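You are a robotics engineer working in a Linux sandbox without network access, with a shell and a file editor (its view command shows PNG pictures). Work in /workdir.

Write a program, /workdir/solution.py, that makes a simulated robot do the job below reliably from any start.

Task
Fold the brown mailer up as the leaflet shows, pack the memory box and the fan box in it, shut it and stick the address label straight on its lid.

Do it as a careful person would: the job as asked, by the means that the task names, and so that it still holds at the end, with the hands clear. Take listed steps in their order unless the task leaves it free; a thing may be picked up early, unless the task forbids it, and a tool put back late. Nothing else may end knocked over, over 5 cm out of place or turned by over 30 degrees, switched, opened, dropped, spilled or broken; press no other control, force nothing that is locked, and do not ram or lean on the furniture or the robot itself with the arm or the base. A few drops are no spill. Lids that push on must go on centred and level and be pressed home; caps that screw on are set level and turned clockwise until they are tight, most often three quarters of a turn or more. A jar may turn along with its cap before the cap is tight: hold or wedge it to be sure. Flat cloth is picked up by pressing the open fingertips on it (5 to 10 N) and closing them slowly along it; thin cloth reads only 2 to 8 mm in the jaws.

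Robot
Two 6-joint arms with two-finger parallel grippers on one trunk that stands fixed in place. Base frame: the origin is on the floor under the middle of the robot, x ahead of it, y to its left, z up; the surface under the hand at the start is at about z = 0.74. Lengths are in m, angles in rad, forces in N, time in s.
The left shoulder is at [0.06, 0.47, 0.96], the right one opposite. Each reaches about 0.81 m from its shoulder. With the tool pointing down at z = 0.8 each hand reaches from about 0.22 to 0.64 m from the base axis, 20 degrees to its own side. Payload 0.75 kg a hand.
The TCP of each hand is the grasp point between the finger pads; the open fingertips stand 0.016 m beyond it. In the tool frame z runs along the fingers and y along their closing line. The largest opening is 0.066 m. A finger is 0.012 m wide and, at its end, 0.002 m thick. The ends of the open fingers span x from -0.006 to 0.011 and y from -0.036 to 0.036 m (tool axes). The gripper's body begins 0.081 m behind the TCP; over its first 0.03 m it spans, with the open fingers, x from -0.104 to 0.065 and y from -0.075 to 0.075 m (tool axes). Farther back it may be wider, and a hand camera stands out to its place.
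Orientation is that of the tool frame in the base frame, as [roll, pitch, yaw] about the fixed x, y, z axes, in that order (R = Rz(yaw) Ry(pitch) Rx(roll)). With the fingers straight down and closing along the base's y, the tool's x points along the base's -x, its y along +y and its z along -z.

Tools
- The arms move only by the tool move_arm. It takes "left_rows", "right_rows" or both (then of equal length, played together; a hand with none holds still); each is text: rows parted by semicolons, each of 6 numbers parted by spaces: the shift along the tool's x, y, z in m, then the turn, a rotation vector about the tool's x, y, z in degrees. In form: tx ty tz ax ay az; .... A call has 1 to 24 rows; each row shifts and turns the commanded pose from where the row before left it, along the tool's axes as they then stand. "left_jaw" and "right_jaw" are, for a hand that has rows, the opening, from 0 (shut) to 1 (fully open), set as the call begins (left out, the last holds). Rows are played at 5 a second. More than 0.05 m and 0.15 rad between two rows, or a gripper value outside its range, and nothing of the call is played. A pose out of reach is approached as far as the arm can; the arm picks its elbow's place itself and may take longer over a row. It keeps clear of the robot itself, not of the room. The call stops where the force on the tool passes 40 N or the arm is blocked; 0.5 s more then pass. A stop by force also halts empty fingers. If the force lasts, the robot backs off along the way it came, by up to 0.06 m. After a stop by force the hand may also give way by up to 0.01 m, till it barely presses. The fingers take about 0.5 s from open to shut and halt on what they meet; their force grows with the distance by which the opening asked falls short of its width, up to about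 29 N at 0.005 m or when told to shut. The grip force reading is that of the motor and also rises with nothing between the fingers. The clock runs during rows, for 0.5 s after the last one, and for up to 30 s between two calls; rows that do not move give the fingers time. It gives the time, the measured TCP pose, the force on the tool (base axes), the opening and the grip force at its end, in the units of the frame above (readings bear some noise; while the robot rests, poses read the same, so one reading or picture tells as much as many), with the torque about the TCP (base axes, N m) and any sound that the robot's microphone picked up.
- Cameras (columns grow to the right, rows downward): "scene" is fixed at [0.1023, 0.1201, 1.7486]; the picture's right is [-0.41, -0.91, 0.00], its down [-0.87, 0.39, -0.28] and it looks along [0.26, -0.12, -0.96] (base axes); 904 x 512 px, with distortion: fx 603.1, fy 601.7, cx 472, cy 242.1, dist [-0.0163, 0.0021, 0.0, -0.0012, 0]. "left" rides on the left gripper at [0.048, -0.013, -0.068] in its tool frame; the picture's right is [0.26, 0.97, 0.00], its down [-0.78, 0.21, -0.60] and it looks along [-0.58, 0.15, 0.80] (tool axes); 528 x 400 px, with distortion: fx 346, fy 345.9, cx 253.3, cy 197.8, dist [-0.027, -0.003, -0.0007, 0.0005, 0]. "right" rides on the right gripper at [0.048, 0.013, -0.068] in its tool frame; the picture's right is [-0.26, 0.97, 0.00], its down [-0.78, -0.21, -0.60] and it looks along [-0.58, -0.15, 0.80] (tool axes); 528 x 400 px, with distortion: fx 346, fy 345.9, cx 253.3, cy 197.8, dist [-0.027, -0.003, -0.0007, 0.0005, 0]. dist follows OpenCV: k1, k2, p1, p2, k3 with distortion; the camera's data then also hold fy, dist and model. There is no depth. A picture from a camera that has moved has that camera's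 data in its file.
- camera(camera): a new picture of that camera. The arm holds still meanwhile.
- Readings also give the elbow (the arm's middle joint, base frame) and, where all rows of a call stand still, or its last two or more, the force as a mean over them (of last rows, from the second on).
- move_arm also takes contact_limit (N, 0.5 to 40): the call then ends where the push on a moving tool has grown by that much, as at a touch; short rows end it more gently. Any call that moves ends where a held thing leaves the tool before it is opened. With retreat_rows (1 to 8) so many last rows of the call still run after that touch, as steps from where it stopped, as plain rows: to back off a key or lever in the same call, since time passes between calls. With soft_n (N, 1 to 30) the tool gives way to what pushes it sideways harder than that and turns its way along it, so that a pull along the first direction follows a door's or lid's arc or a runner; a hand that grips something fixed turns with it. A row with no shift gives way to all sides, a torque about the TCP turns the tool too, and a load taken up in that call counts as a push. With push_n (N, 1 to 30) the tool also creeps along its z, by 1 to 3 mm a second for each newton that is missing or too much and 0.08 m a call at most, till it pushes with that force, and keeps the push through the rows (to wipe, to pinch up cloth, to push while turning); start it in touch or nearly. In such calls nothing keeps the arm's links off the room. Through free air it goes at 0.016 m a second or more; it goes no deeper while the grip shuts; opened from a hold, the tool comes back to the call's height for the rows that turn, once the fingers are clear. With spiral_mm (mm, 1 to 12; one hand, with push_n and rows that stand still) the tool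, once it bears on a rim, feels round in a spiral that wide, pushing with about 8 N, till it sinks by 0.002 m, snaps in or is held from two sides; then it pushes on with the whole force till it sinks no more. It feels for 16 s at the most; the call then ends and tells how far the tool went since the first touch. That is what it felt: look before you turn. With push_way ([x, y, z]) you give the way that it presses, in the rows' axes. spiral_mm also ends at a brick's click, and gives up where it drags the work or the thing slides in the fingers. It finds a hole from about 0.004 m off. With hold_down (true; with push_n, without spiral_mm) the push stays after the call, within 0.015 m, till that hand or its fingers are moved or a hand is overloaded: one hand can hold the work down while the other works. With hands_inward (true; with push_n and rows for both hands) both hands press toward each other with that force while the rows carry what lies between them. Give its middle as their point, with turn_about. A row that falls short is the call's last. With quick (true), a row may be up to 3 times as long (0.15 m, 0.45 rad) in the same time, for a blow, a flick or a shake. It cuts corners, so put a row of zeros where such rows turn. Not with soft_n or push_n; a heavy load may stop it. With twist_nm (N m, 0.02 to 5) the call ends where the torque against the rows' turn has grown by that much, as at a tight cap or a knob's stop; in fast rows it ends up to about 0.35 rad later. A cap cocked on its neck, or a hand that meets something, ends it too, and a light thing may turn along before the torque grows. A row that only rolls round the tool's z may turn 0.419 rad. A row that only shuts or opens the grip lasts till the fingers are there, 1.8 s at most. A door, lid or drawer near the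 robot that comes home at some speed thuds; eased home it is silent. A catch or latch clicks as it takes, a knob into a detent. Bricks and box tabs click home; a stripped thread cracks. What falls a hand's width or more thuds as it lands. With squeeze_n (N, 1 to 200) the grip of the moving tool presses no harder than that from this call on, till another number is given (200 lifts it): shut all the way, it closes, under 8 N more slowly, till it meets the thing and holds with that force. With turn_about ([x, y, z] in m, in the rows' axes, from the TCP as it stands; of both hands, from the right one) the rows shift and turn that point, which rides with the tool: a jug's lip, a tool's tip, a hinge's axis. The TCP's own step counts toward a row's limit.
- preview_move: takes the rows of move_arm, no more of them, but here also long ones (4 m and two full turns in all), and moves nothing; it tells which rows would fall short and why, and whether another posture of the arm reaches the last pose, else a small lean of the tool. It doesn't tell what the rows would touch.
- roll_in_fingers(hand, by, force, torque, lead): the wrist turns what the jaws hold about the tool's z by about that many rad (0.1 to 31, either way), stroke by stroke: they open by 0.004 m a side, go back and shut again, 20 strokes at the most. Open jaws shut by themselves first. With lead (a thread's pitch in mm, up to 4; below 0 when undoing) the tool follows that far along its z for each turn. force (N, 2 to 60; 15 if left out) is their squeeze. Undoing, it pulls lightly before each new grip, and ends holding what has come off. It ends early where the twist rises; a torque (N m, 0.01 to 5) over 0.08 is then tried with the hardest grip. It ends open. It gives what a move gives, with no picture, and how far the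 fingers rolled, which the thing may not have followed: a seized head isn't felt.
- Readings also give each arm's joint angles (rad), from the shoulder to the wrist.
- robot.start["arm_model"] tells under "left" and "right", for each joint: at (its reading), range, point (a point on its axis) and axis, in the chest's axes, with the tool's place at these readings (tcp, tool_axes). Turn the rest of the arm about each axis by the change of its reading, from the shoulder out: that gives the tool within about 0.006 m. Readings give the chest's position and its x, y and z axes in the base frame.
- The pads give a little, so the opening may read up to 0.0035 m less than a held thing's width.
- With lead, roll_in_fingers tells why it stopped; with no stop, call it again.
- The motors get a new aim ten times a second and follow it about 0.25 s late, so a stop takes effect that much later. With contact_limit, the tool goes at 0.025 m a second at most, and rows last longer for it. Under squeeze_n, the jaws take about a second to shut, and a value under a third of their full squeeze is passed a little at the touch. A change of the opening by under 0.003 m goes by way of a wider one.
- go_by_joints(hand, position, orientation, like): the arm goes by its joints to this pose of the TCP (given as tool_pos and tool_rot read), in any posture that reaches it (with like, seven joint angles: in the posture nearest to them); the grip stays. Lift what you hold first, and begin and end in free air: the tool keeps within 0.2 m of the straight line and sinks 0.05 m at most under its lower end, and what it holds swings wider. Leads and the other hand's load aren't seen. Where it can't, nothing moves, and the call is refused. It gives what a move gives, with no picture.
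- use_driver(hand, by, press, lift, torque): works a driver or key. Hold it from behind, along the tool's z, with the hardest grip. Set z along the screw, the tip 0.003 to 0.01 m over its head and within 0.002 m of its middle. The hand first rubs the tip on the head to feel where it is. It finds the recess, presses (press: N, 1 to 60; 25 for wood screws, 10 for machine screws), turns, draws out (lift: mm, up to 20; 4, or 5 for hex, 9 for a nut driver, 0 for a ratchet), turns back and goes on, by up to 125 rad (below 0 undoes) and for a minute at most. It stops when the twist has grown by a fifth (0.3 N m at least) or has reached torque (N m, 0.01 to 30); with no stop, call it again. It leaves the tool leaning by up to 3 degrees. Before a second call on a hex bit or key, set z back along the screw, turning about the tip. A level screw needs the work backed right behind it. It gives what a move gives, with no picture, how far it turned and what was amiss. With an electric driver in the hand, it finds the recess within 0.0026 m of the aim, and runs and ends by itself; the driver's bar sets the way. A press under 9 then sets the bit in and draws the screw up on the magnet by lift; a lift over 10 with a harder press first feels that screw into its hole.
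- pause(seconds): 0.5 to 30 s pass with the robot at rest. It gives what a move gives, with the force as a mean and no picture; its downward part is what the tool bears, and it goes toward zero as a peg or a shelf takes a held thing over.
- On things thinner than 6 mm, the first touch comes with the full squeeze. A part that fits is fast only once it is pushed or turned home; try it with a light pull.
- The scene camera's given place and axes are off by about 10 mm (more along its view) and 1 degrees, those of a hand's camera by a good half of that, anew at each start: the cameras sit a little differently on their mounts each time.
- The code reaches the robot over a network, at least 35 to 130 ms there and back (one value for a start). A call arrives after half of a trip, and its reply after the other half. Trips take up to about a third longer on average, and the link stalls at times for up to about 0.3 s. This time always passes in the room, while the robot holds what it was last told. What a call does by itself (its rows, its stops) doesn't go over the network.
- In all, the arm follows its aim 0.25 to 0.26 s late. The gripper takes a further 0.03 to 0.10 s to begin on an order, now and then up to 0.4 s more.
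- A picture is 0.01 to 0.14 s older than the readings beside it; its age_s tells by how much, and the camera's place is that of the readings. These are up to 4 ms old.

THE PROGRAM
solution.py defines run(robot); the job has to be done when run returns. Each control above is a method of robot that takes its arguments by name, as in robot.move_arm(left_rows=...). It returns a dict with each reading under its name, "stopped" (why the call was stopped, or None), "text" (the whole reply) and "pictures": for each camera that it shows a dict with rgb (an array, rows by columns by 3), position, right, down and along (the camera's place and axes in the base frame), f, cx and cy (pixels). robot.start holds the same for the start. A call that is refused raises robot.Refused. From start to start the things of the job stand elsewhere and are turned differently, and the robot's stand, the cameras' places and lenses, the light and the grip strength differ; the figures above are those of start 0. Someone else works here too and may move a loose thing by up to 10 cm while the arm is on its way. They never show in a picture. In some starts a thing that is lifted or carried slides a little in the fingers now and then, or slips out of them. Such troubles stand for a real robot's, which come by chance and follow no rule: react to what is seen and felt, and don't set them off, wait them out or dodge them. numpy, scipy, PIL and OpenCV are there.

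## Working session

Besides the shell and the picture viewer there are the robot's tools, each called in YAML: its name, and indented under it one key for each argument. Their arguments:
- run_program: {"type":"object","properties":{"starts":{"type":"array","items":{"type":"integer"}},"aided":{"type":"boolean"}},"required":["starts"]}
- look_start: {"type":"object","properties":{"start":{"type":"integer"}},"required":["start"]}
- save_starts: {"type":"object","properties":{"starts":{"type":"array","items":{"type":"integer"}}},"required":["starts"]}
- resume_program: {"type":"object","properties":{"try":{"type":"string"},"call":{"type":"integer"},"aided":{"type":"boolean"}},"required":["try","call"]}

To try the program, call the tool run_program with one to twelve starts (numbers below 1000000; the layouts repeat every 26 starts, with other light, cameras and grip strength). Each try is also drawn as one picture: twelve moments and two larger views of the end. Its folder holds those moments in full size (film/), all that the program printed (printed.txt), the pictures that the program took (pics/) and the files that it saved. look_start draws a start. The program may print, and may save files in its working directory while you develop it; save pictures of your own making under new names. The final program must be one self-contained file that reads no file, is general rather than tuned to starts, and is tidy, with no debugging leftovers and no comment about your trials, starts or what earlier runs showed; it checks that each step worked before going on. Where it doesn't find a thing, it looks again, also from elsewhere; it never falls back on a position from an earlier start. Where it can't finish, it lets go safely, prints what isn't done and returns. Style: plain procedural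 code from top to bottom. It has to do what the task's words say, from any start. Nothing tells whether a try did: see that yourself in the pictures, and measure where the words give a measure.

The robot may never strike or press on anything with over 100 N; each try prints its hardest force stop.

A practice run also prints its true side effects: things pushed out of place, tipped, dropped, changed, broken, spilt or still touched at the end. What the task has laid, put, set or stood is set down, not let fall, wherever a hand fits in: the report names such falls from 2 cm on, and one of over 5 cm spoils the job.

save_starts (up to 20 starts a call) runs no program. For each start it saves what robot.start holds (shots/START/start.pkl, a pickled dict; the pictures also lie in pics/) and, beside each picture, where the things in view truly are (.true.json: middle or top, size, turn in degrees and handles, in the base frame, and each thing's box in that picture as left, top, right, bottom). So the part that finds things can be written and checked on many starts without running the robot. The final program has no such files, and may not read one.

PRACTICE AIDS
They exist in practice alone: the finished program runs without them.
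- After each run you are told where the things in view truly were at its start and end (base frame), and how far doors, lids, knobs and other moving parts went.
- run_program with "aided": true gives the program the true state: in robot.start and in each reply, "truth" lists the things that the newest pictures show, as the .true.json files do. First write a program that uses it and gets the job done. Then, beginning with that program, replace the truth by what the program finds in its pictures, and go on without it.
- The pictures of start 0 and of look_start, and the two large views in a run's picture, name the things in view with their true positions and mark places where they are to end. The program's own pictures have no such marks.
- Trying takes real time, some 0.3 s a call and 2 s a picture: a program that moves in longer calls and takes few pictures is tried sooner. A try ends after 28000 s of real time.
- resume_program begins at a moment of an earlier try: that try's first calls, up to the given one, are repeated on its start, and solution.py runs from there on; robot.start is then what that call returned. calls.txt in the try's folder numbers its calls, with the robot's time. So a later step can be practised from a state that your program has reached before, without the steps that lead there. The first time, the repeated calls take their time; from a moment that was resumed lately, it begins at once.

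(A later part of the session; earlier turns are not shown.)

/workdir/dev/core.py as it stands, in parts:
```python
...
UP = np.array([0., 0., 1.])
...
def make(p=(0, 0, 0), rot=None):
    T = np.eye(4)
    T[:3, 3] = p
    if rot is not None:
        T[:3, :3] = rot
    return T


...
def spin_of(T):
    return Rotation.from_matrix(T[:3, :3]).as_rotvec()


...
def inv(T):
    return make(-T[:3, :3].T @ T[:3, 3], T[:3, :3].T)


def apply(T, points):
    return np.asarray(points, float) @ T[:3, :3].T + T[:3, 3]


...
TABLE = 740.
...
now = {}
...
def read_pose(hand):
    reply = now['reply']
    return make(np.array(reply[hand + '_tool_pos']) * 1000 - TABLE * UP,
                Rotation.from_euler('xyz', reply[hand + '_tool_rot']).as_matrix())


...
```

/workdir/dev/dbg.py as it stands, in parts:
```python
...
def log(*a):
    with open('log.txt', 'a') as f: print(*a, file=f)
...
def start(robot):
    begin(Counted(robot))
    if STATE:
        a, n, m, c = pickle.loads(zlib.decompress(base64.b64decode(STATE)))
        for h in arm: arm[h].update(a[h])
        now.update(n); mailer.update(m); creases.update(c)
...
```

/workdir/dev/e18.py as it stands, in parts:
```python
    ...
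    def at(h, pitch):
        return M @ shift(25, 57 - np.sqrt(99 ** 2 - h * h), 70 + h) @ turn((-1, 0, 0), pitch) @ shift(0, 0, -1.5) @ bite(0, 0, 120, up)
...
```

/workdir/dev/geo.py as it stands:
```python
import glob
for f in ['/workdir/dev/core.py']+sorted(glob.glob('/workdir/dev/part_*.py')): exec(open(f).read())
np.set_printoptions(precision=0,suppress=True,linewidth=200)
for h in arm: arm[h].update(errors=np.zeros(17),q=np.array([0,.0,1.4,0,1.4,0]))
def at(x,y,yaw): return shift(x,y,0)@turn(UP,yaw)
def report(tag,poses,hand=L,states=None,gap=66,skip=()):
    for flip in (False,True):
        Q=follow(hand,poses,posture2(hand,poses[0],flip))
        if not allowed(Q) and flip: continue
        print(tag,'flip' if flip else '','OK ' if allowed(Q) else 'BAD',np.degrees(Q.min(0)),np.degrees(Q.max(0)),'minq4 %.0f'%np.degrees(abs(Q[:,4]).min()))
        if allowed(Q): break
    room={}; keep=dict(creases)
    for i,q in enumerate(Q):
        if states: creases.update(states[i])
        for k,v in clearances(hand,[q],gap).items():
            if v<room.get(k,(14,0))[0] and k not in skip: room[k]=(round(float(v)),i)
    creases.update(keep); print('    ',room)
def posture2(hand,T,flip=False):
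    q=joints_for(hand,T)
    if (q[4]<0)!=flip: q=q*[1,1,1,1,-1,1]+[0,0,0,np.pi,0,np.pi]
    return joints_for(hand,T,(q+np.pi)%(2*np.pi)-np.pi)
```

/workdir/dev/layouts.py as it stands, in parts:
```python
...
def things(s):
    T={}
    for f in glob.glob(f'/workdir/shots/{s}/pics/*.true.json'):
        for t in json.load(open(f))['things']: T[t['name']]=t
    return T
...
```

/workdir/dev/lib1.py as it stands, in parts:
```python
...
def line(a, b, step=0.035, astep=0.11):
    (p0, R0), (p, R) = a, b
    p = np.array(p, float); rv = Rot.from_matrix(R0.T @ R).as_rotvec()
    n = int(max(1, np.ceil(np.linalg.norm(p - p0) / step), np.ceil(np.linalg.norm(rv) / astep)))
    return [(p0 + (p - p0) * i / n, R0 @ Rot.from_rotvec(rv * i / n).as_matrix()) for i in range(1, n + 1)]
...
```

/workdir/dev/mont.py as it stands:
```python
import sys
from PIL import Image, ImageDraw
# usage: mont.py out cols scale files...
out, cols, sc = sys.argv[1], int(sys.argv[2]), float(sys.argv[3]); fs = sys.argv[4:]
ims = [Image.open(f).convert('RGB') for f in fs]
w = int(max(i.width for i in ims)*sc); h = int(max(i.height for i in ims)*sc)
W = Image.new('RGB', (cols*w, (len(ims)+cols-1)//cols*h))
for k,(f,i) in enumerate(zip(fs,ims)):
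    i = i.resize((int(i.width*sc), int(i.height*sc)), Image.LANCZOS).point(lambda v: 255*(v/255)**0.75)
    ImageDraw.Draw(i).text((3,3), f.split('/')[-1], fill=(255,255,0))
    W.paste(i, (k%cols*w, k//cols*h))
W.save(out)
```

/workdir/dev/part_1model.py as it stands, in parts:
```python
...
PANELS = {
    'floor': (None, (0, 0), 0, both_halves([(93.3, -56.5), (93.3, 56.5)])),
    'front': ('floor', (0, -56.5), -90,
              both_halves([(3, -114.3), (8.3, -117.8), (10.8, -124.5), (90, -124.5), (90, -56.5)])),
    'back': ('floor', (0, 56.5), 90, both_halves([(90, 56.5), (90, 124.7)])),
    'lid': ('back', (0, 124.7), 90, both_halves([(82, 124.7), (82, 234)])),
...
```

View /tmp/a.png

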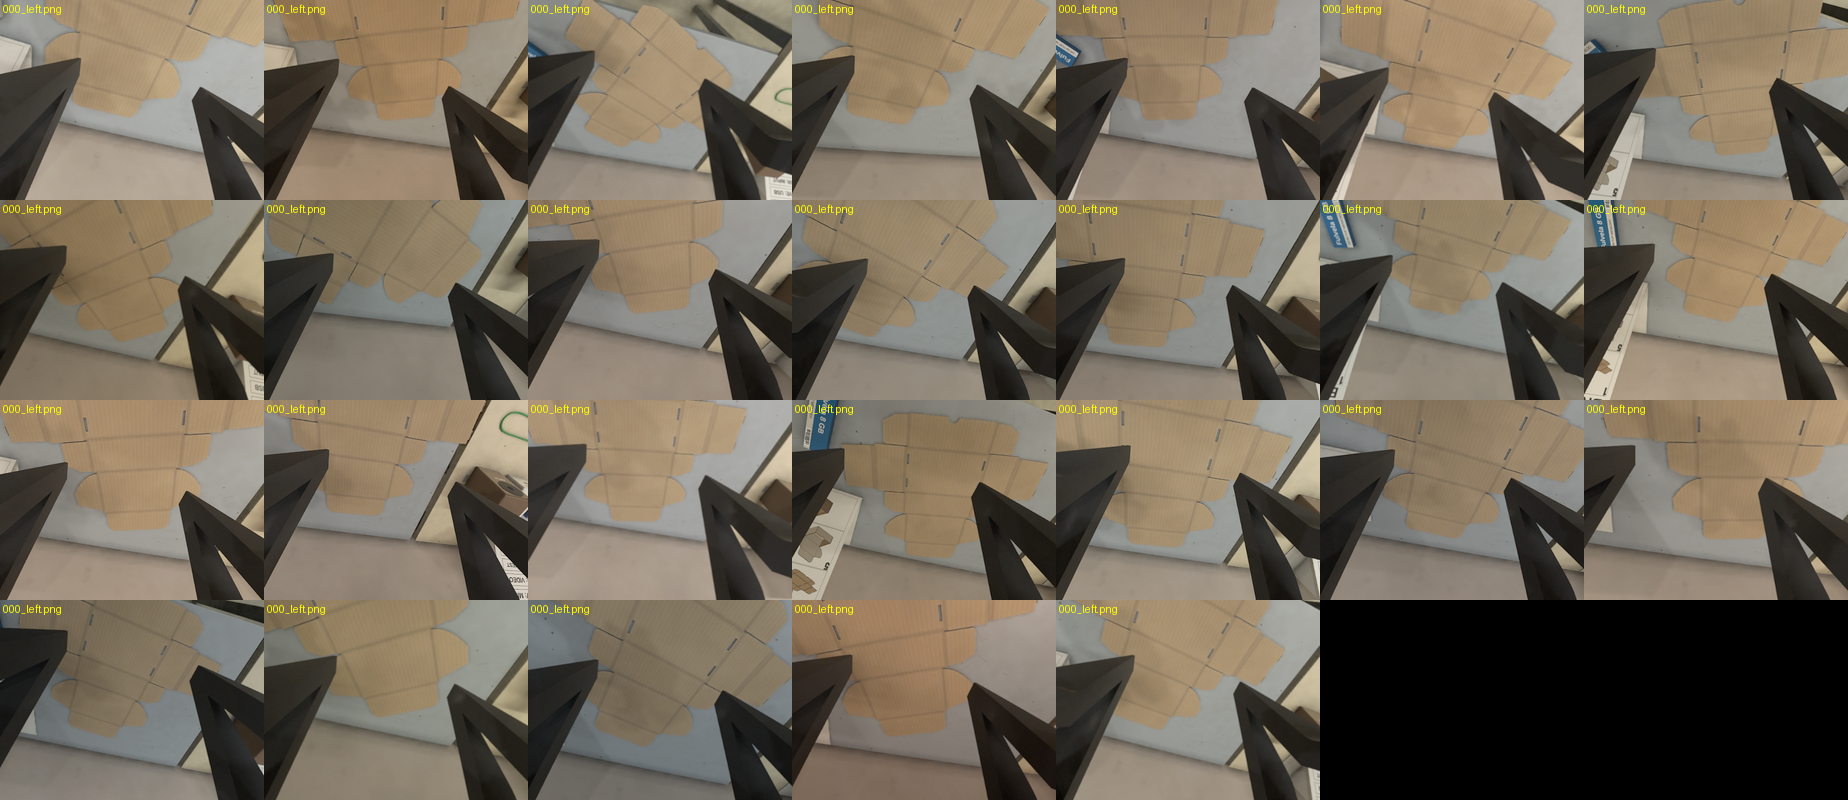

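```bash
cd /workdir && grep -l "log.pkl" dev/e*.py; cat dev/e3.py | head -30; cat > /tmp/s.py <<'E'
exec(open('/workdir/dev/layouts.py').read().split("if __name__")[0])
np.set_printoptions(precision=2)
def proj(pic,P):
    q=(P+[0,0,740]-pic['position']*1000)@np.column_stack([pic['right'],pic['down'],pic['along']]); return q[:,:2]/np.maximum(q[:,2:],1)*pic['f']+[pic['cx'],pic['cy']]
def stats(pic,M):
    m=np.zeros(pic['rgb'].shape[:2],np.uint8)
    for n in PANELS: cv2.fillPoly(m,[np.int32(proj(pic,apply(M,np.c_[PANELS[n][3],np.zeros(len(PANELS[n][3]))])))],1)
    im=pic['rgb'].astype(float)+4; ok=im.sum(2)>.55*np.percentile(im.sum(2),80)
    i=(cv2.erode(m,np.ones((41,41)))>0)&ok; o=(cv2.dilate(m,np.ones((91,91)))>cv2.dilate(m,np.ones((51,51))))&ok
    F=np.dstack([np.log(im[...,0]/im[...,2]),np.log(im[...,1]**2/im[...,0]/im[...,2])/2,im.mean(2)/100])
    return np.r_[np.median(F[o],0),np.median(F[i],0)-np.median(F[o],0),F[i][:,0].std()]
A=[]
for s in range(26):
    m=things(s)['brown mailer']; M=at(m['centre'][0]*1000,m['centre'][1]*1000,m['yaw']); d=pickle.load(open(f'shots/{s}/start.pkl','rb'))
    A.append(stats(d['pictures']['left'],M))
print(np.percentile(A,[0,10,50,90,100],axis=0)); print({k:v for k,v in d['pictures']['left'].items() if k!='rgb'})
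for s in (0,1,25):
  m=things(s)['brown mailer']; M=at(m['centre'][0]*1000,m['centre'][1]*1000,m['yaw'])
  for h in (L,R):
    A=np.array([stats(l['pic'],M) for l in pickle.load(open(f'runs/006_start{s}/log.pkl','rb')) if l['cam']==h]); print(s,h,len(A),np.nanmean(A,0),np.nanstd(A,0))
E
python3 /tmp/s.py 2>&1 | grep -v Warn
```

```text
dev/e2.py
dev/e4.py
def run(robot):
    init(robot); L=[]
    rng = np.random.default_rng(0)
    h='left'
    R = frame([0,0,-1],[-1,0,0]); p=np.array([0.38,0.25,0.9])
    goto(h,p,R)
    q0 = ik(h,p,R,joints(S['last'],h))
    import builtins
    def go(q, **kw):
        p,R = fk(h,q)
        pr=builtins.print; builtins.print=lambda *a,**k:None
        r=goto(h,p,R,**kw); builtins.print=pr
        return ik(h,*pose(h),q)
    for j in range(6):
        o=[]
        for d in [0.005,0.01,0.015,0.02,0.03,0.04,0.06,0.08,0.08,0.07,0.06,0.05,0.04,0.03,0.02,0,-0.02,-0.04,0]:
            q=q0.copy(); q[j]+=d
            o.append('%d:%.1f'%(d*1000,(go(q)-q0)[j]*1000))
        print('J',j,*o)
    r=goto(h,[0.38,0.25,0.79],R,left_jaw=0)
    for z in [0.775,0.77,0.765,0.76,0.755,0.75,0.745,0.74,0.735,0.73,0.74,0.75,0.76,0.77,0.78]:
        r=goto(h,[0.38,0.25,z],R)
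    r=goto(h,[0.38,0.25,0.72],R,step=0.005,contact_limit=6); print(r['text'][:300])
    r=goto(h,[0.38,0.25,0.72],R)
    r=goto(h,[0.38,0.25,0.76],R)
    print(robot.preview_move(left_rows='0 0 -0.05 0 0 0;-0.5 0 0 0 0 0'))
[[-0.11 -0.    0.94  0.27  0.01 -0.3   0.02]
 [-0.01  0.01  1.02  0.37  0.04 -0.23  0.02]
 [ 0.05  0.03  1.22  0.48  0.04 -0.14  0.03]
 [ 0.18  0.04  1.32  0.49  0.04 -0.01  0.05]
 [ 0.26  0.05  1.54  0.5   0.04  0.09  0.09]]
{'position': array([0.35, 0.23, 1.11]), 'right': array([-0.25,  0.97,  0.01]), 'down': array([0.79, 0.2 , 0.58]), 'along': array([ 0.56,  0.16, -0.81]), 'f': 346.0, 'cx': 253.3, 'cy': 197.8, 'fy': 345.9, 'dist': array([-0.03, -0.  , -0.  ,  0.  ,  0.  ]), 'model': 'radial', 'age_s': 0.023}
0 left 26 [ 0.05  0.02  1.49  0.45  0.05 -0.18  0.03] [0.04 0.   0.14 0.04 0.   0.12 0.01]
0 right 14 [ 0.12  0.02  1.44  0.41  0.04 -0.23  0.04] [0.09 0.02 0.11 0.09 0.02 0.09 0.01]
1 left 26 [ 0.27  0.04  1.12  0.43  0.03 -0.09  0.04] [0.09 0.02 0.16 0.09 0.02 0.16 0.01]
1 right 14 [ 0.42  0.07  1.07  0.27  0.01 -0.19  0.07] [0.09 0.02 0.11 0.09 0.02 0.11 0.02]
25 left 26 [ 0.08  0.03  1.29  0.44  0.03 -0.15  0.06] [0.08 0.01 0.09 0.08 0.01 0.12 0.02]
25 right 14 [ 0.1   0.04  0.98  0.41  0.03 -0.06  0.03] [0.09 0.01 0.07 0.09 0.01 0.06 0.  ]
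```

```bash
cd /workdir && cat dev/e4.py; python3 dev/mont.py /tmp/a.png 8 0.42 $(ls runs/006_start1/pics/*.png | grep -v scene | grep -v /000_)
```

```text
def run(robot):
    init(robot)
    T = {t['name']: t for t in robot.start['truth']}; m = np.array(T['brown mailer']['centre'])
    rng = np.random.default_rng(int(m[0]*1000))
    for h, N in (('left', 26), ('right', 14)):
        s = SIDE[h]; al = unit([-0.58, -0.15*s, 0.8]); cp = np.array([0.048, 0.013*s, -0.068])
        k = 0
        while k < N:
            R = Rot.random(random_state=rng).as_matrix(); a = R @ al
            if a[2] > -0.6 or R[2,2] > -0.4: continue
            p = m + [rng.uniform(0, .06), rng.uniform(-.06, .04), 0] - a * rng.uniform(0.2, 0.34) - R @ cp
            if p[2] < 0.83 or p[0] > (0.46 if p[1] > 0.2 else 0.40) or p[0] < 0.27: continue
            with np.errstate(all='ignore'): q = ik(h, p, R, S['q'][h])
            if not np.all((q > LOW+.05) & (q < HIGH-.05)) or q[4] < 0.3 or abs(q[3]) > 1.7 or np.abs(q - S['q'][h]).max() > 1.5: continue
            if min(fk(h, S['q'][h] + (q - S['q'][h]) * t)[0][2] for t in np.linspace(0, 1, 10)) < 0.82: continue
            if (p - 0.15*R[:,2])[0] > (0.5 if h=='left' else 0.38): continue
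            swing({h: q}); tell(h); snap(h); k += 1
        if h == 'left': swing({h: np.array([-0.1, 0.1, 1.4, 0, 1.5, 0])})
    pickle.dump(LOG, open('log.pkl','wb'))
```

View /tmp/a.png

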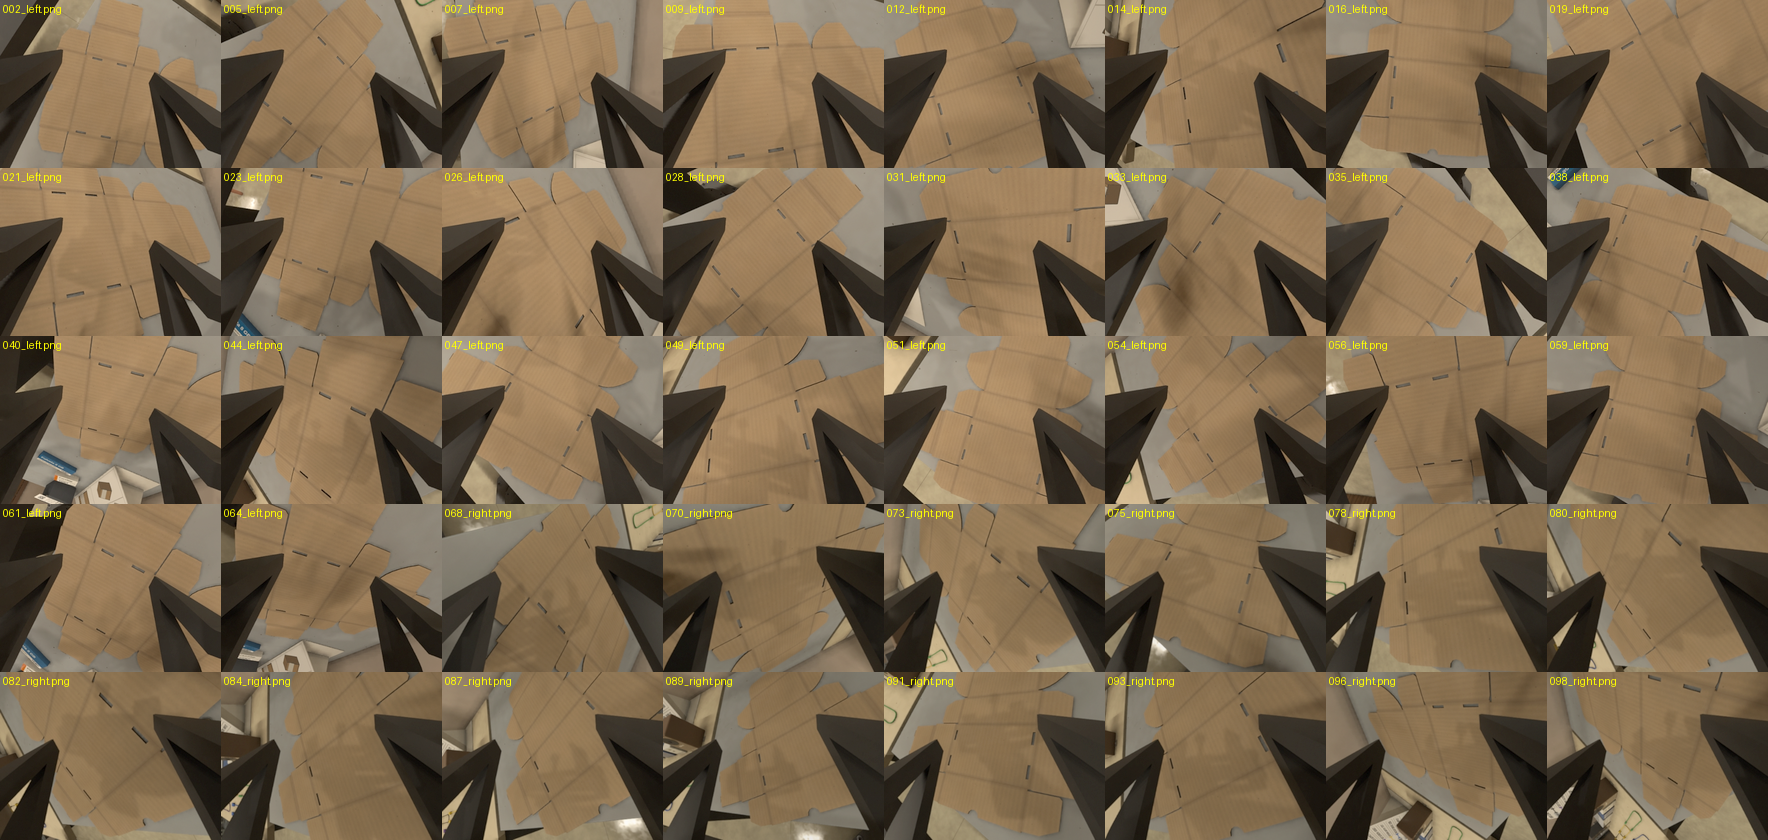

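```bash
cd /workdir && python3 dev/mont.py /tmp/a.png 5 0.7 $(for s in 0 1 2 4 5 7 8 9 10 13 16 20 21 23 24; do echo shots/$s/pics/000_right.png; done)
```

```text
(no output)
```

View /tmp/a.png

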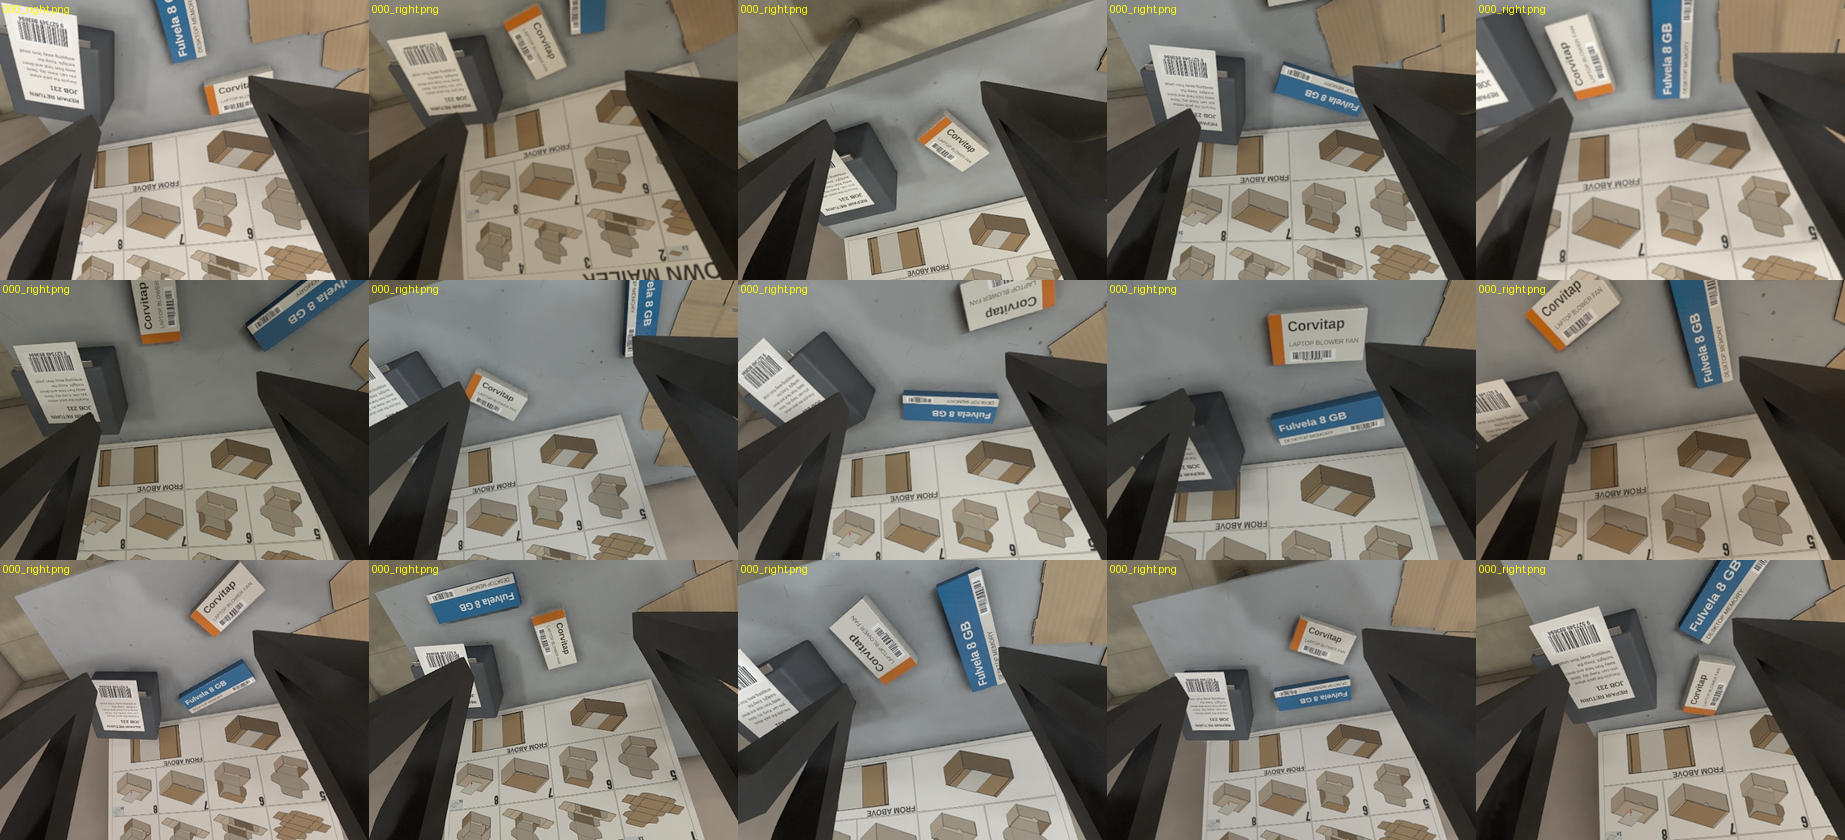

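```bash
cd /workdir && cat > /tmp/s.py <<'E'
exec(open('/workdir/dev/layouts.py').read().split("if __name__")[0])
np.set_printoptions(precision=1)
A=[];tiles=[]
for s in range(26):
    d=now['reply']=pickle.load(open(f'shots/{s}/start.pkl','rb')); o=[]
    for h in (L,R):
        p=d['pictures'][h]; C=make(p['position']*1000-TABLE*UP,Rotation.from_matrix(np.column_stack([p['right'],p['down'],p['along']])).as_matrix()); X=inv(read_pose(h))@C
        o+=[*X[:3,3],*np.degrees(spin_of(X)),p['f'],*read_pose(h)[:3,3]]
    A.append(o)
    k=2.5; X,Y=np.meshgrid(np.arange(.86,.14,-k/1000),np.arange(.9,.3,-k/1000),indexing='ij'); ims=[]
    for c in ('scene',):
        p=d['pictures'][c]; P=np.stack([X,Y,X*0+.74],-1)-p['position']; z=P@p['along']; u=p['f']*(P@p['right'])/z+p['cx']; v=p['f']*(P@p['down'])/z+p['cy']
        im=cv2.remap(p['rgb'],u.astype(np.float32),v.astype(np.float32),cv2.INTER_LINEAR)
    for y in (600,700): cv2.line(im,(int((900-y)/k),0),(int((900-y)/k),400),(255,0,0))
    for x in (300,500): cv2.line(im,(0,int((860-x)/k)),(400,int((860-x)/k)),(255,0,0))
    cv2.putText(im,str(s),(5,20),0,.7,(0,255,0),2); tiles.append(im)
print(np.min(A,0)); print(np.max(A,0))
tiles+=[0*tiles[0]]*2
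cv2.imwrite('/tmp/a.png',np.vstack([np.hstack(tiles[i:i+7]) for i in range(0,len(tiles),7)])[...,::-1])
E
python3 /tmp/s.py
```

```text
[  46.7  -13.5  -67.3  -31.2  -24.1   72.3  346.   263.4  122.8  234.1   46.7   11.9  -68.2  -25.8  -33.6  100.7  346.   265.4 -154.   204.5]
[ 49.5 -11.8 -65.9 -30.9 -23.8  72.6 346.  459.5 456.3 337.2  48.9  13.2 -66.5 -25.5 -33.2 101.  346.  387.1  51.4 335.3]
```

View /tmp/a.png

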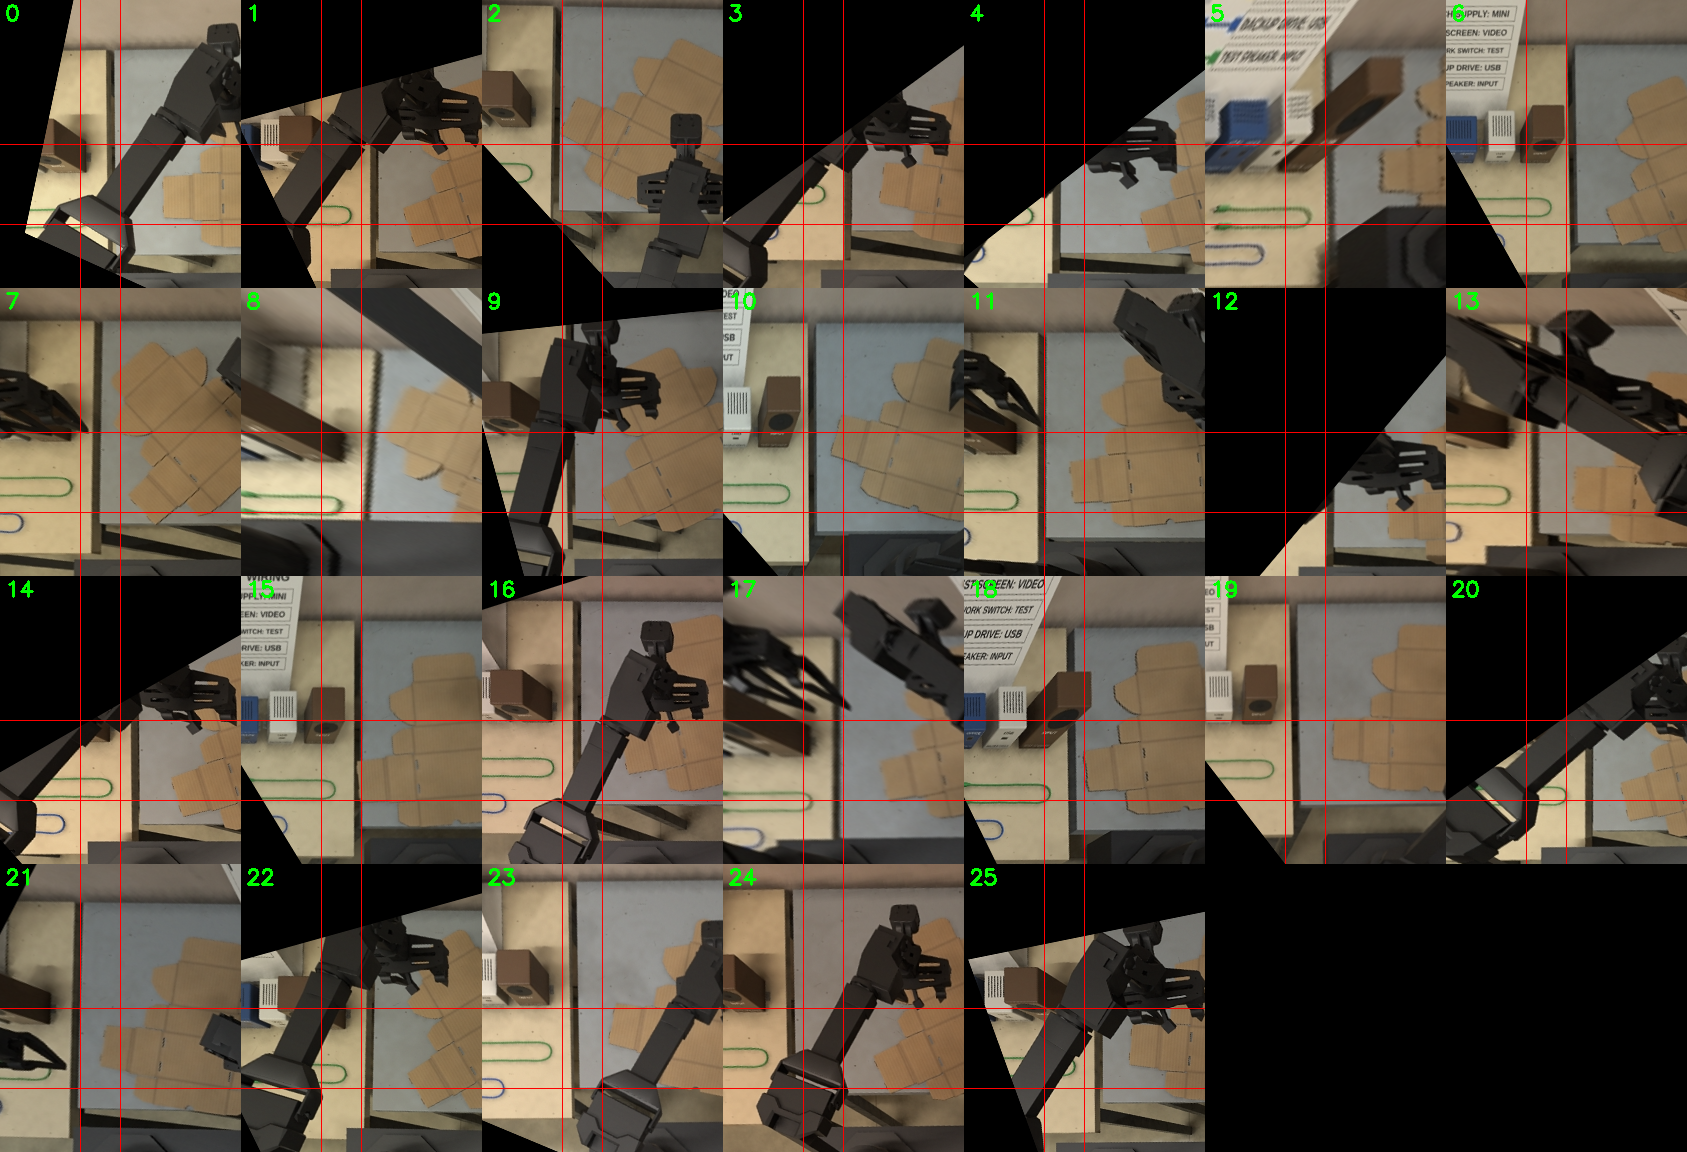

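```bash
cd /workdir; ls dev; wc -l dev/*.py
```

```text
b
cal.pkl
calfit.py
calfit2.py
calfit3.py
calvals.py
core.py
dbg.py
dims.py
e1.py
e10.py
e11.py
e12.py
e13.py
e14.py
e15.py
e16.py
e17.py
e18.py
e2.py
e3.py
e4.py
e5.py
e6.py
e7.py
e8.py
e9.py
flatfit.py
geo.py
kfit.py
kin.py
layouts.py
lib0.py
lib1.py
mock.py
mont.py
opt.py
outline.py
outline2.py
part_1model.py
part_2travel.py
part_5erect.py
part_7shut.py
r
servofit.py
top.py
    29 dev/calfit.py
    38 dev/calfit2.py
    50 dev/calfit3.py
     1 dev/calvals.py
   348 dev/core.py
    99 dev/dbg.py
    18 dev/dims.py
    18 dev/e1.py
    28 dev/e10.py
    17 dev/e11.py
     8 dev/e12.py
    22 dev/e13.py
    18 dev/e14.py
    20 dev/e15.py
    50 dev/e16.py
    30 dev/e17.py
    30 dev/e18.py
    28 dev/e2.py
    26 dev/e3.py
    19 dev/e4.py
    23 dev/e5.py
    27 dev/e6.py
    25 dev/e7.py
    30 dev/e8.py
    23 dev/e9.py
    57 dev/flatfit.py
    21 dev/geo.py
    17 dev/kfit.py
    18 dev/kin.py
    25 dev/layouts.py
    30 dev/lib0.py
    67 dev/lib1.py
    39 dev/mock.py
    12 dev/mont.py
    52 dev/opt.py
    54 dev/outline.py
    63 dev/outline2.py
    67 dev/part_1model.py
   122 dev/part_2travel.py
   305 dev/part_5erect.py
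    73 dev/part_7shut.py
    19 dev/servofit.py
    11 dev/top.py
  2077 total
```

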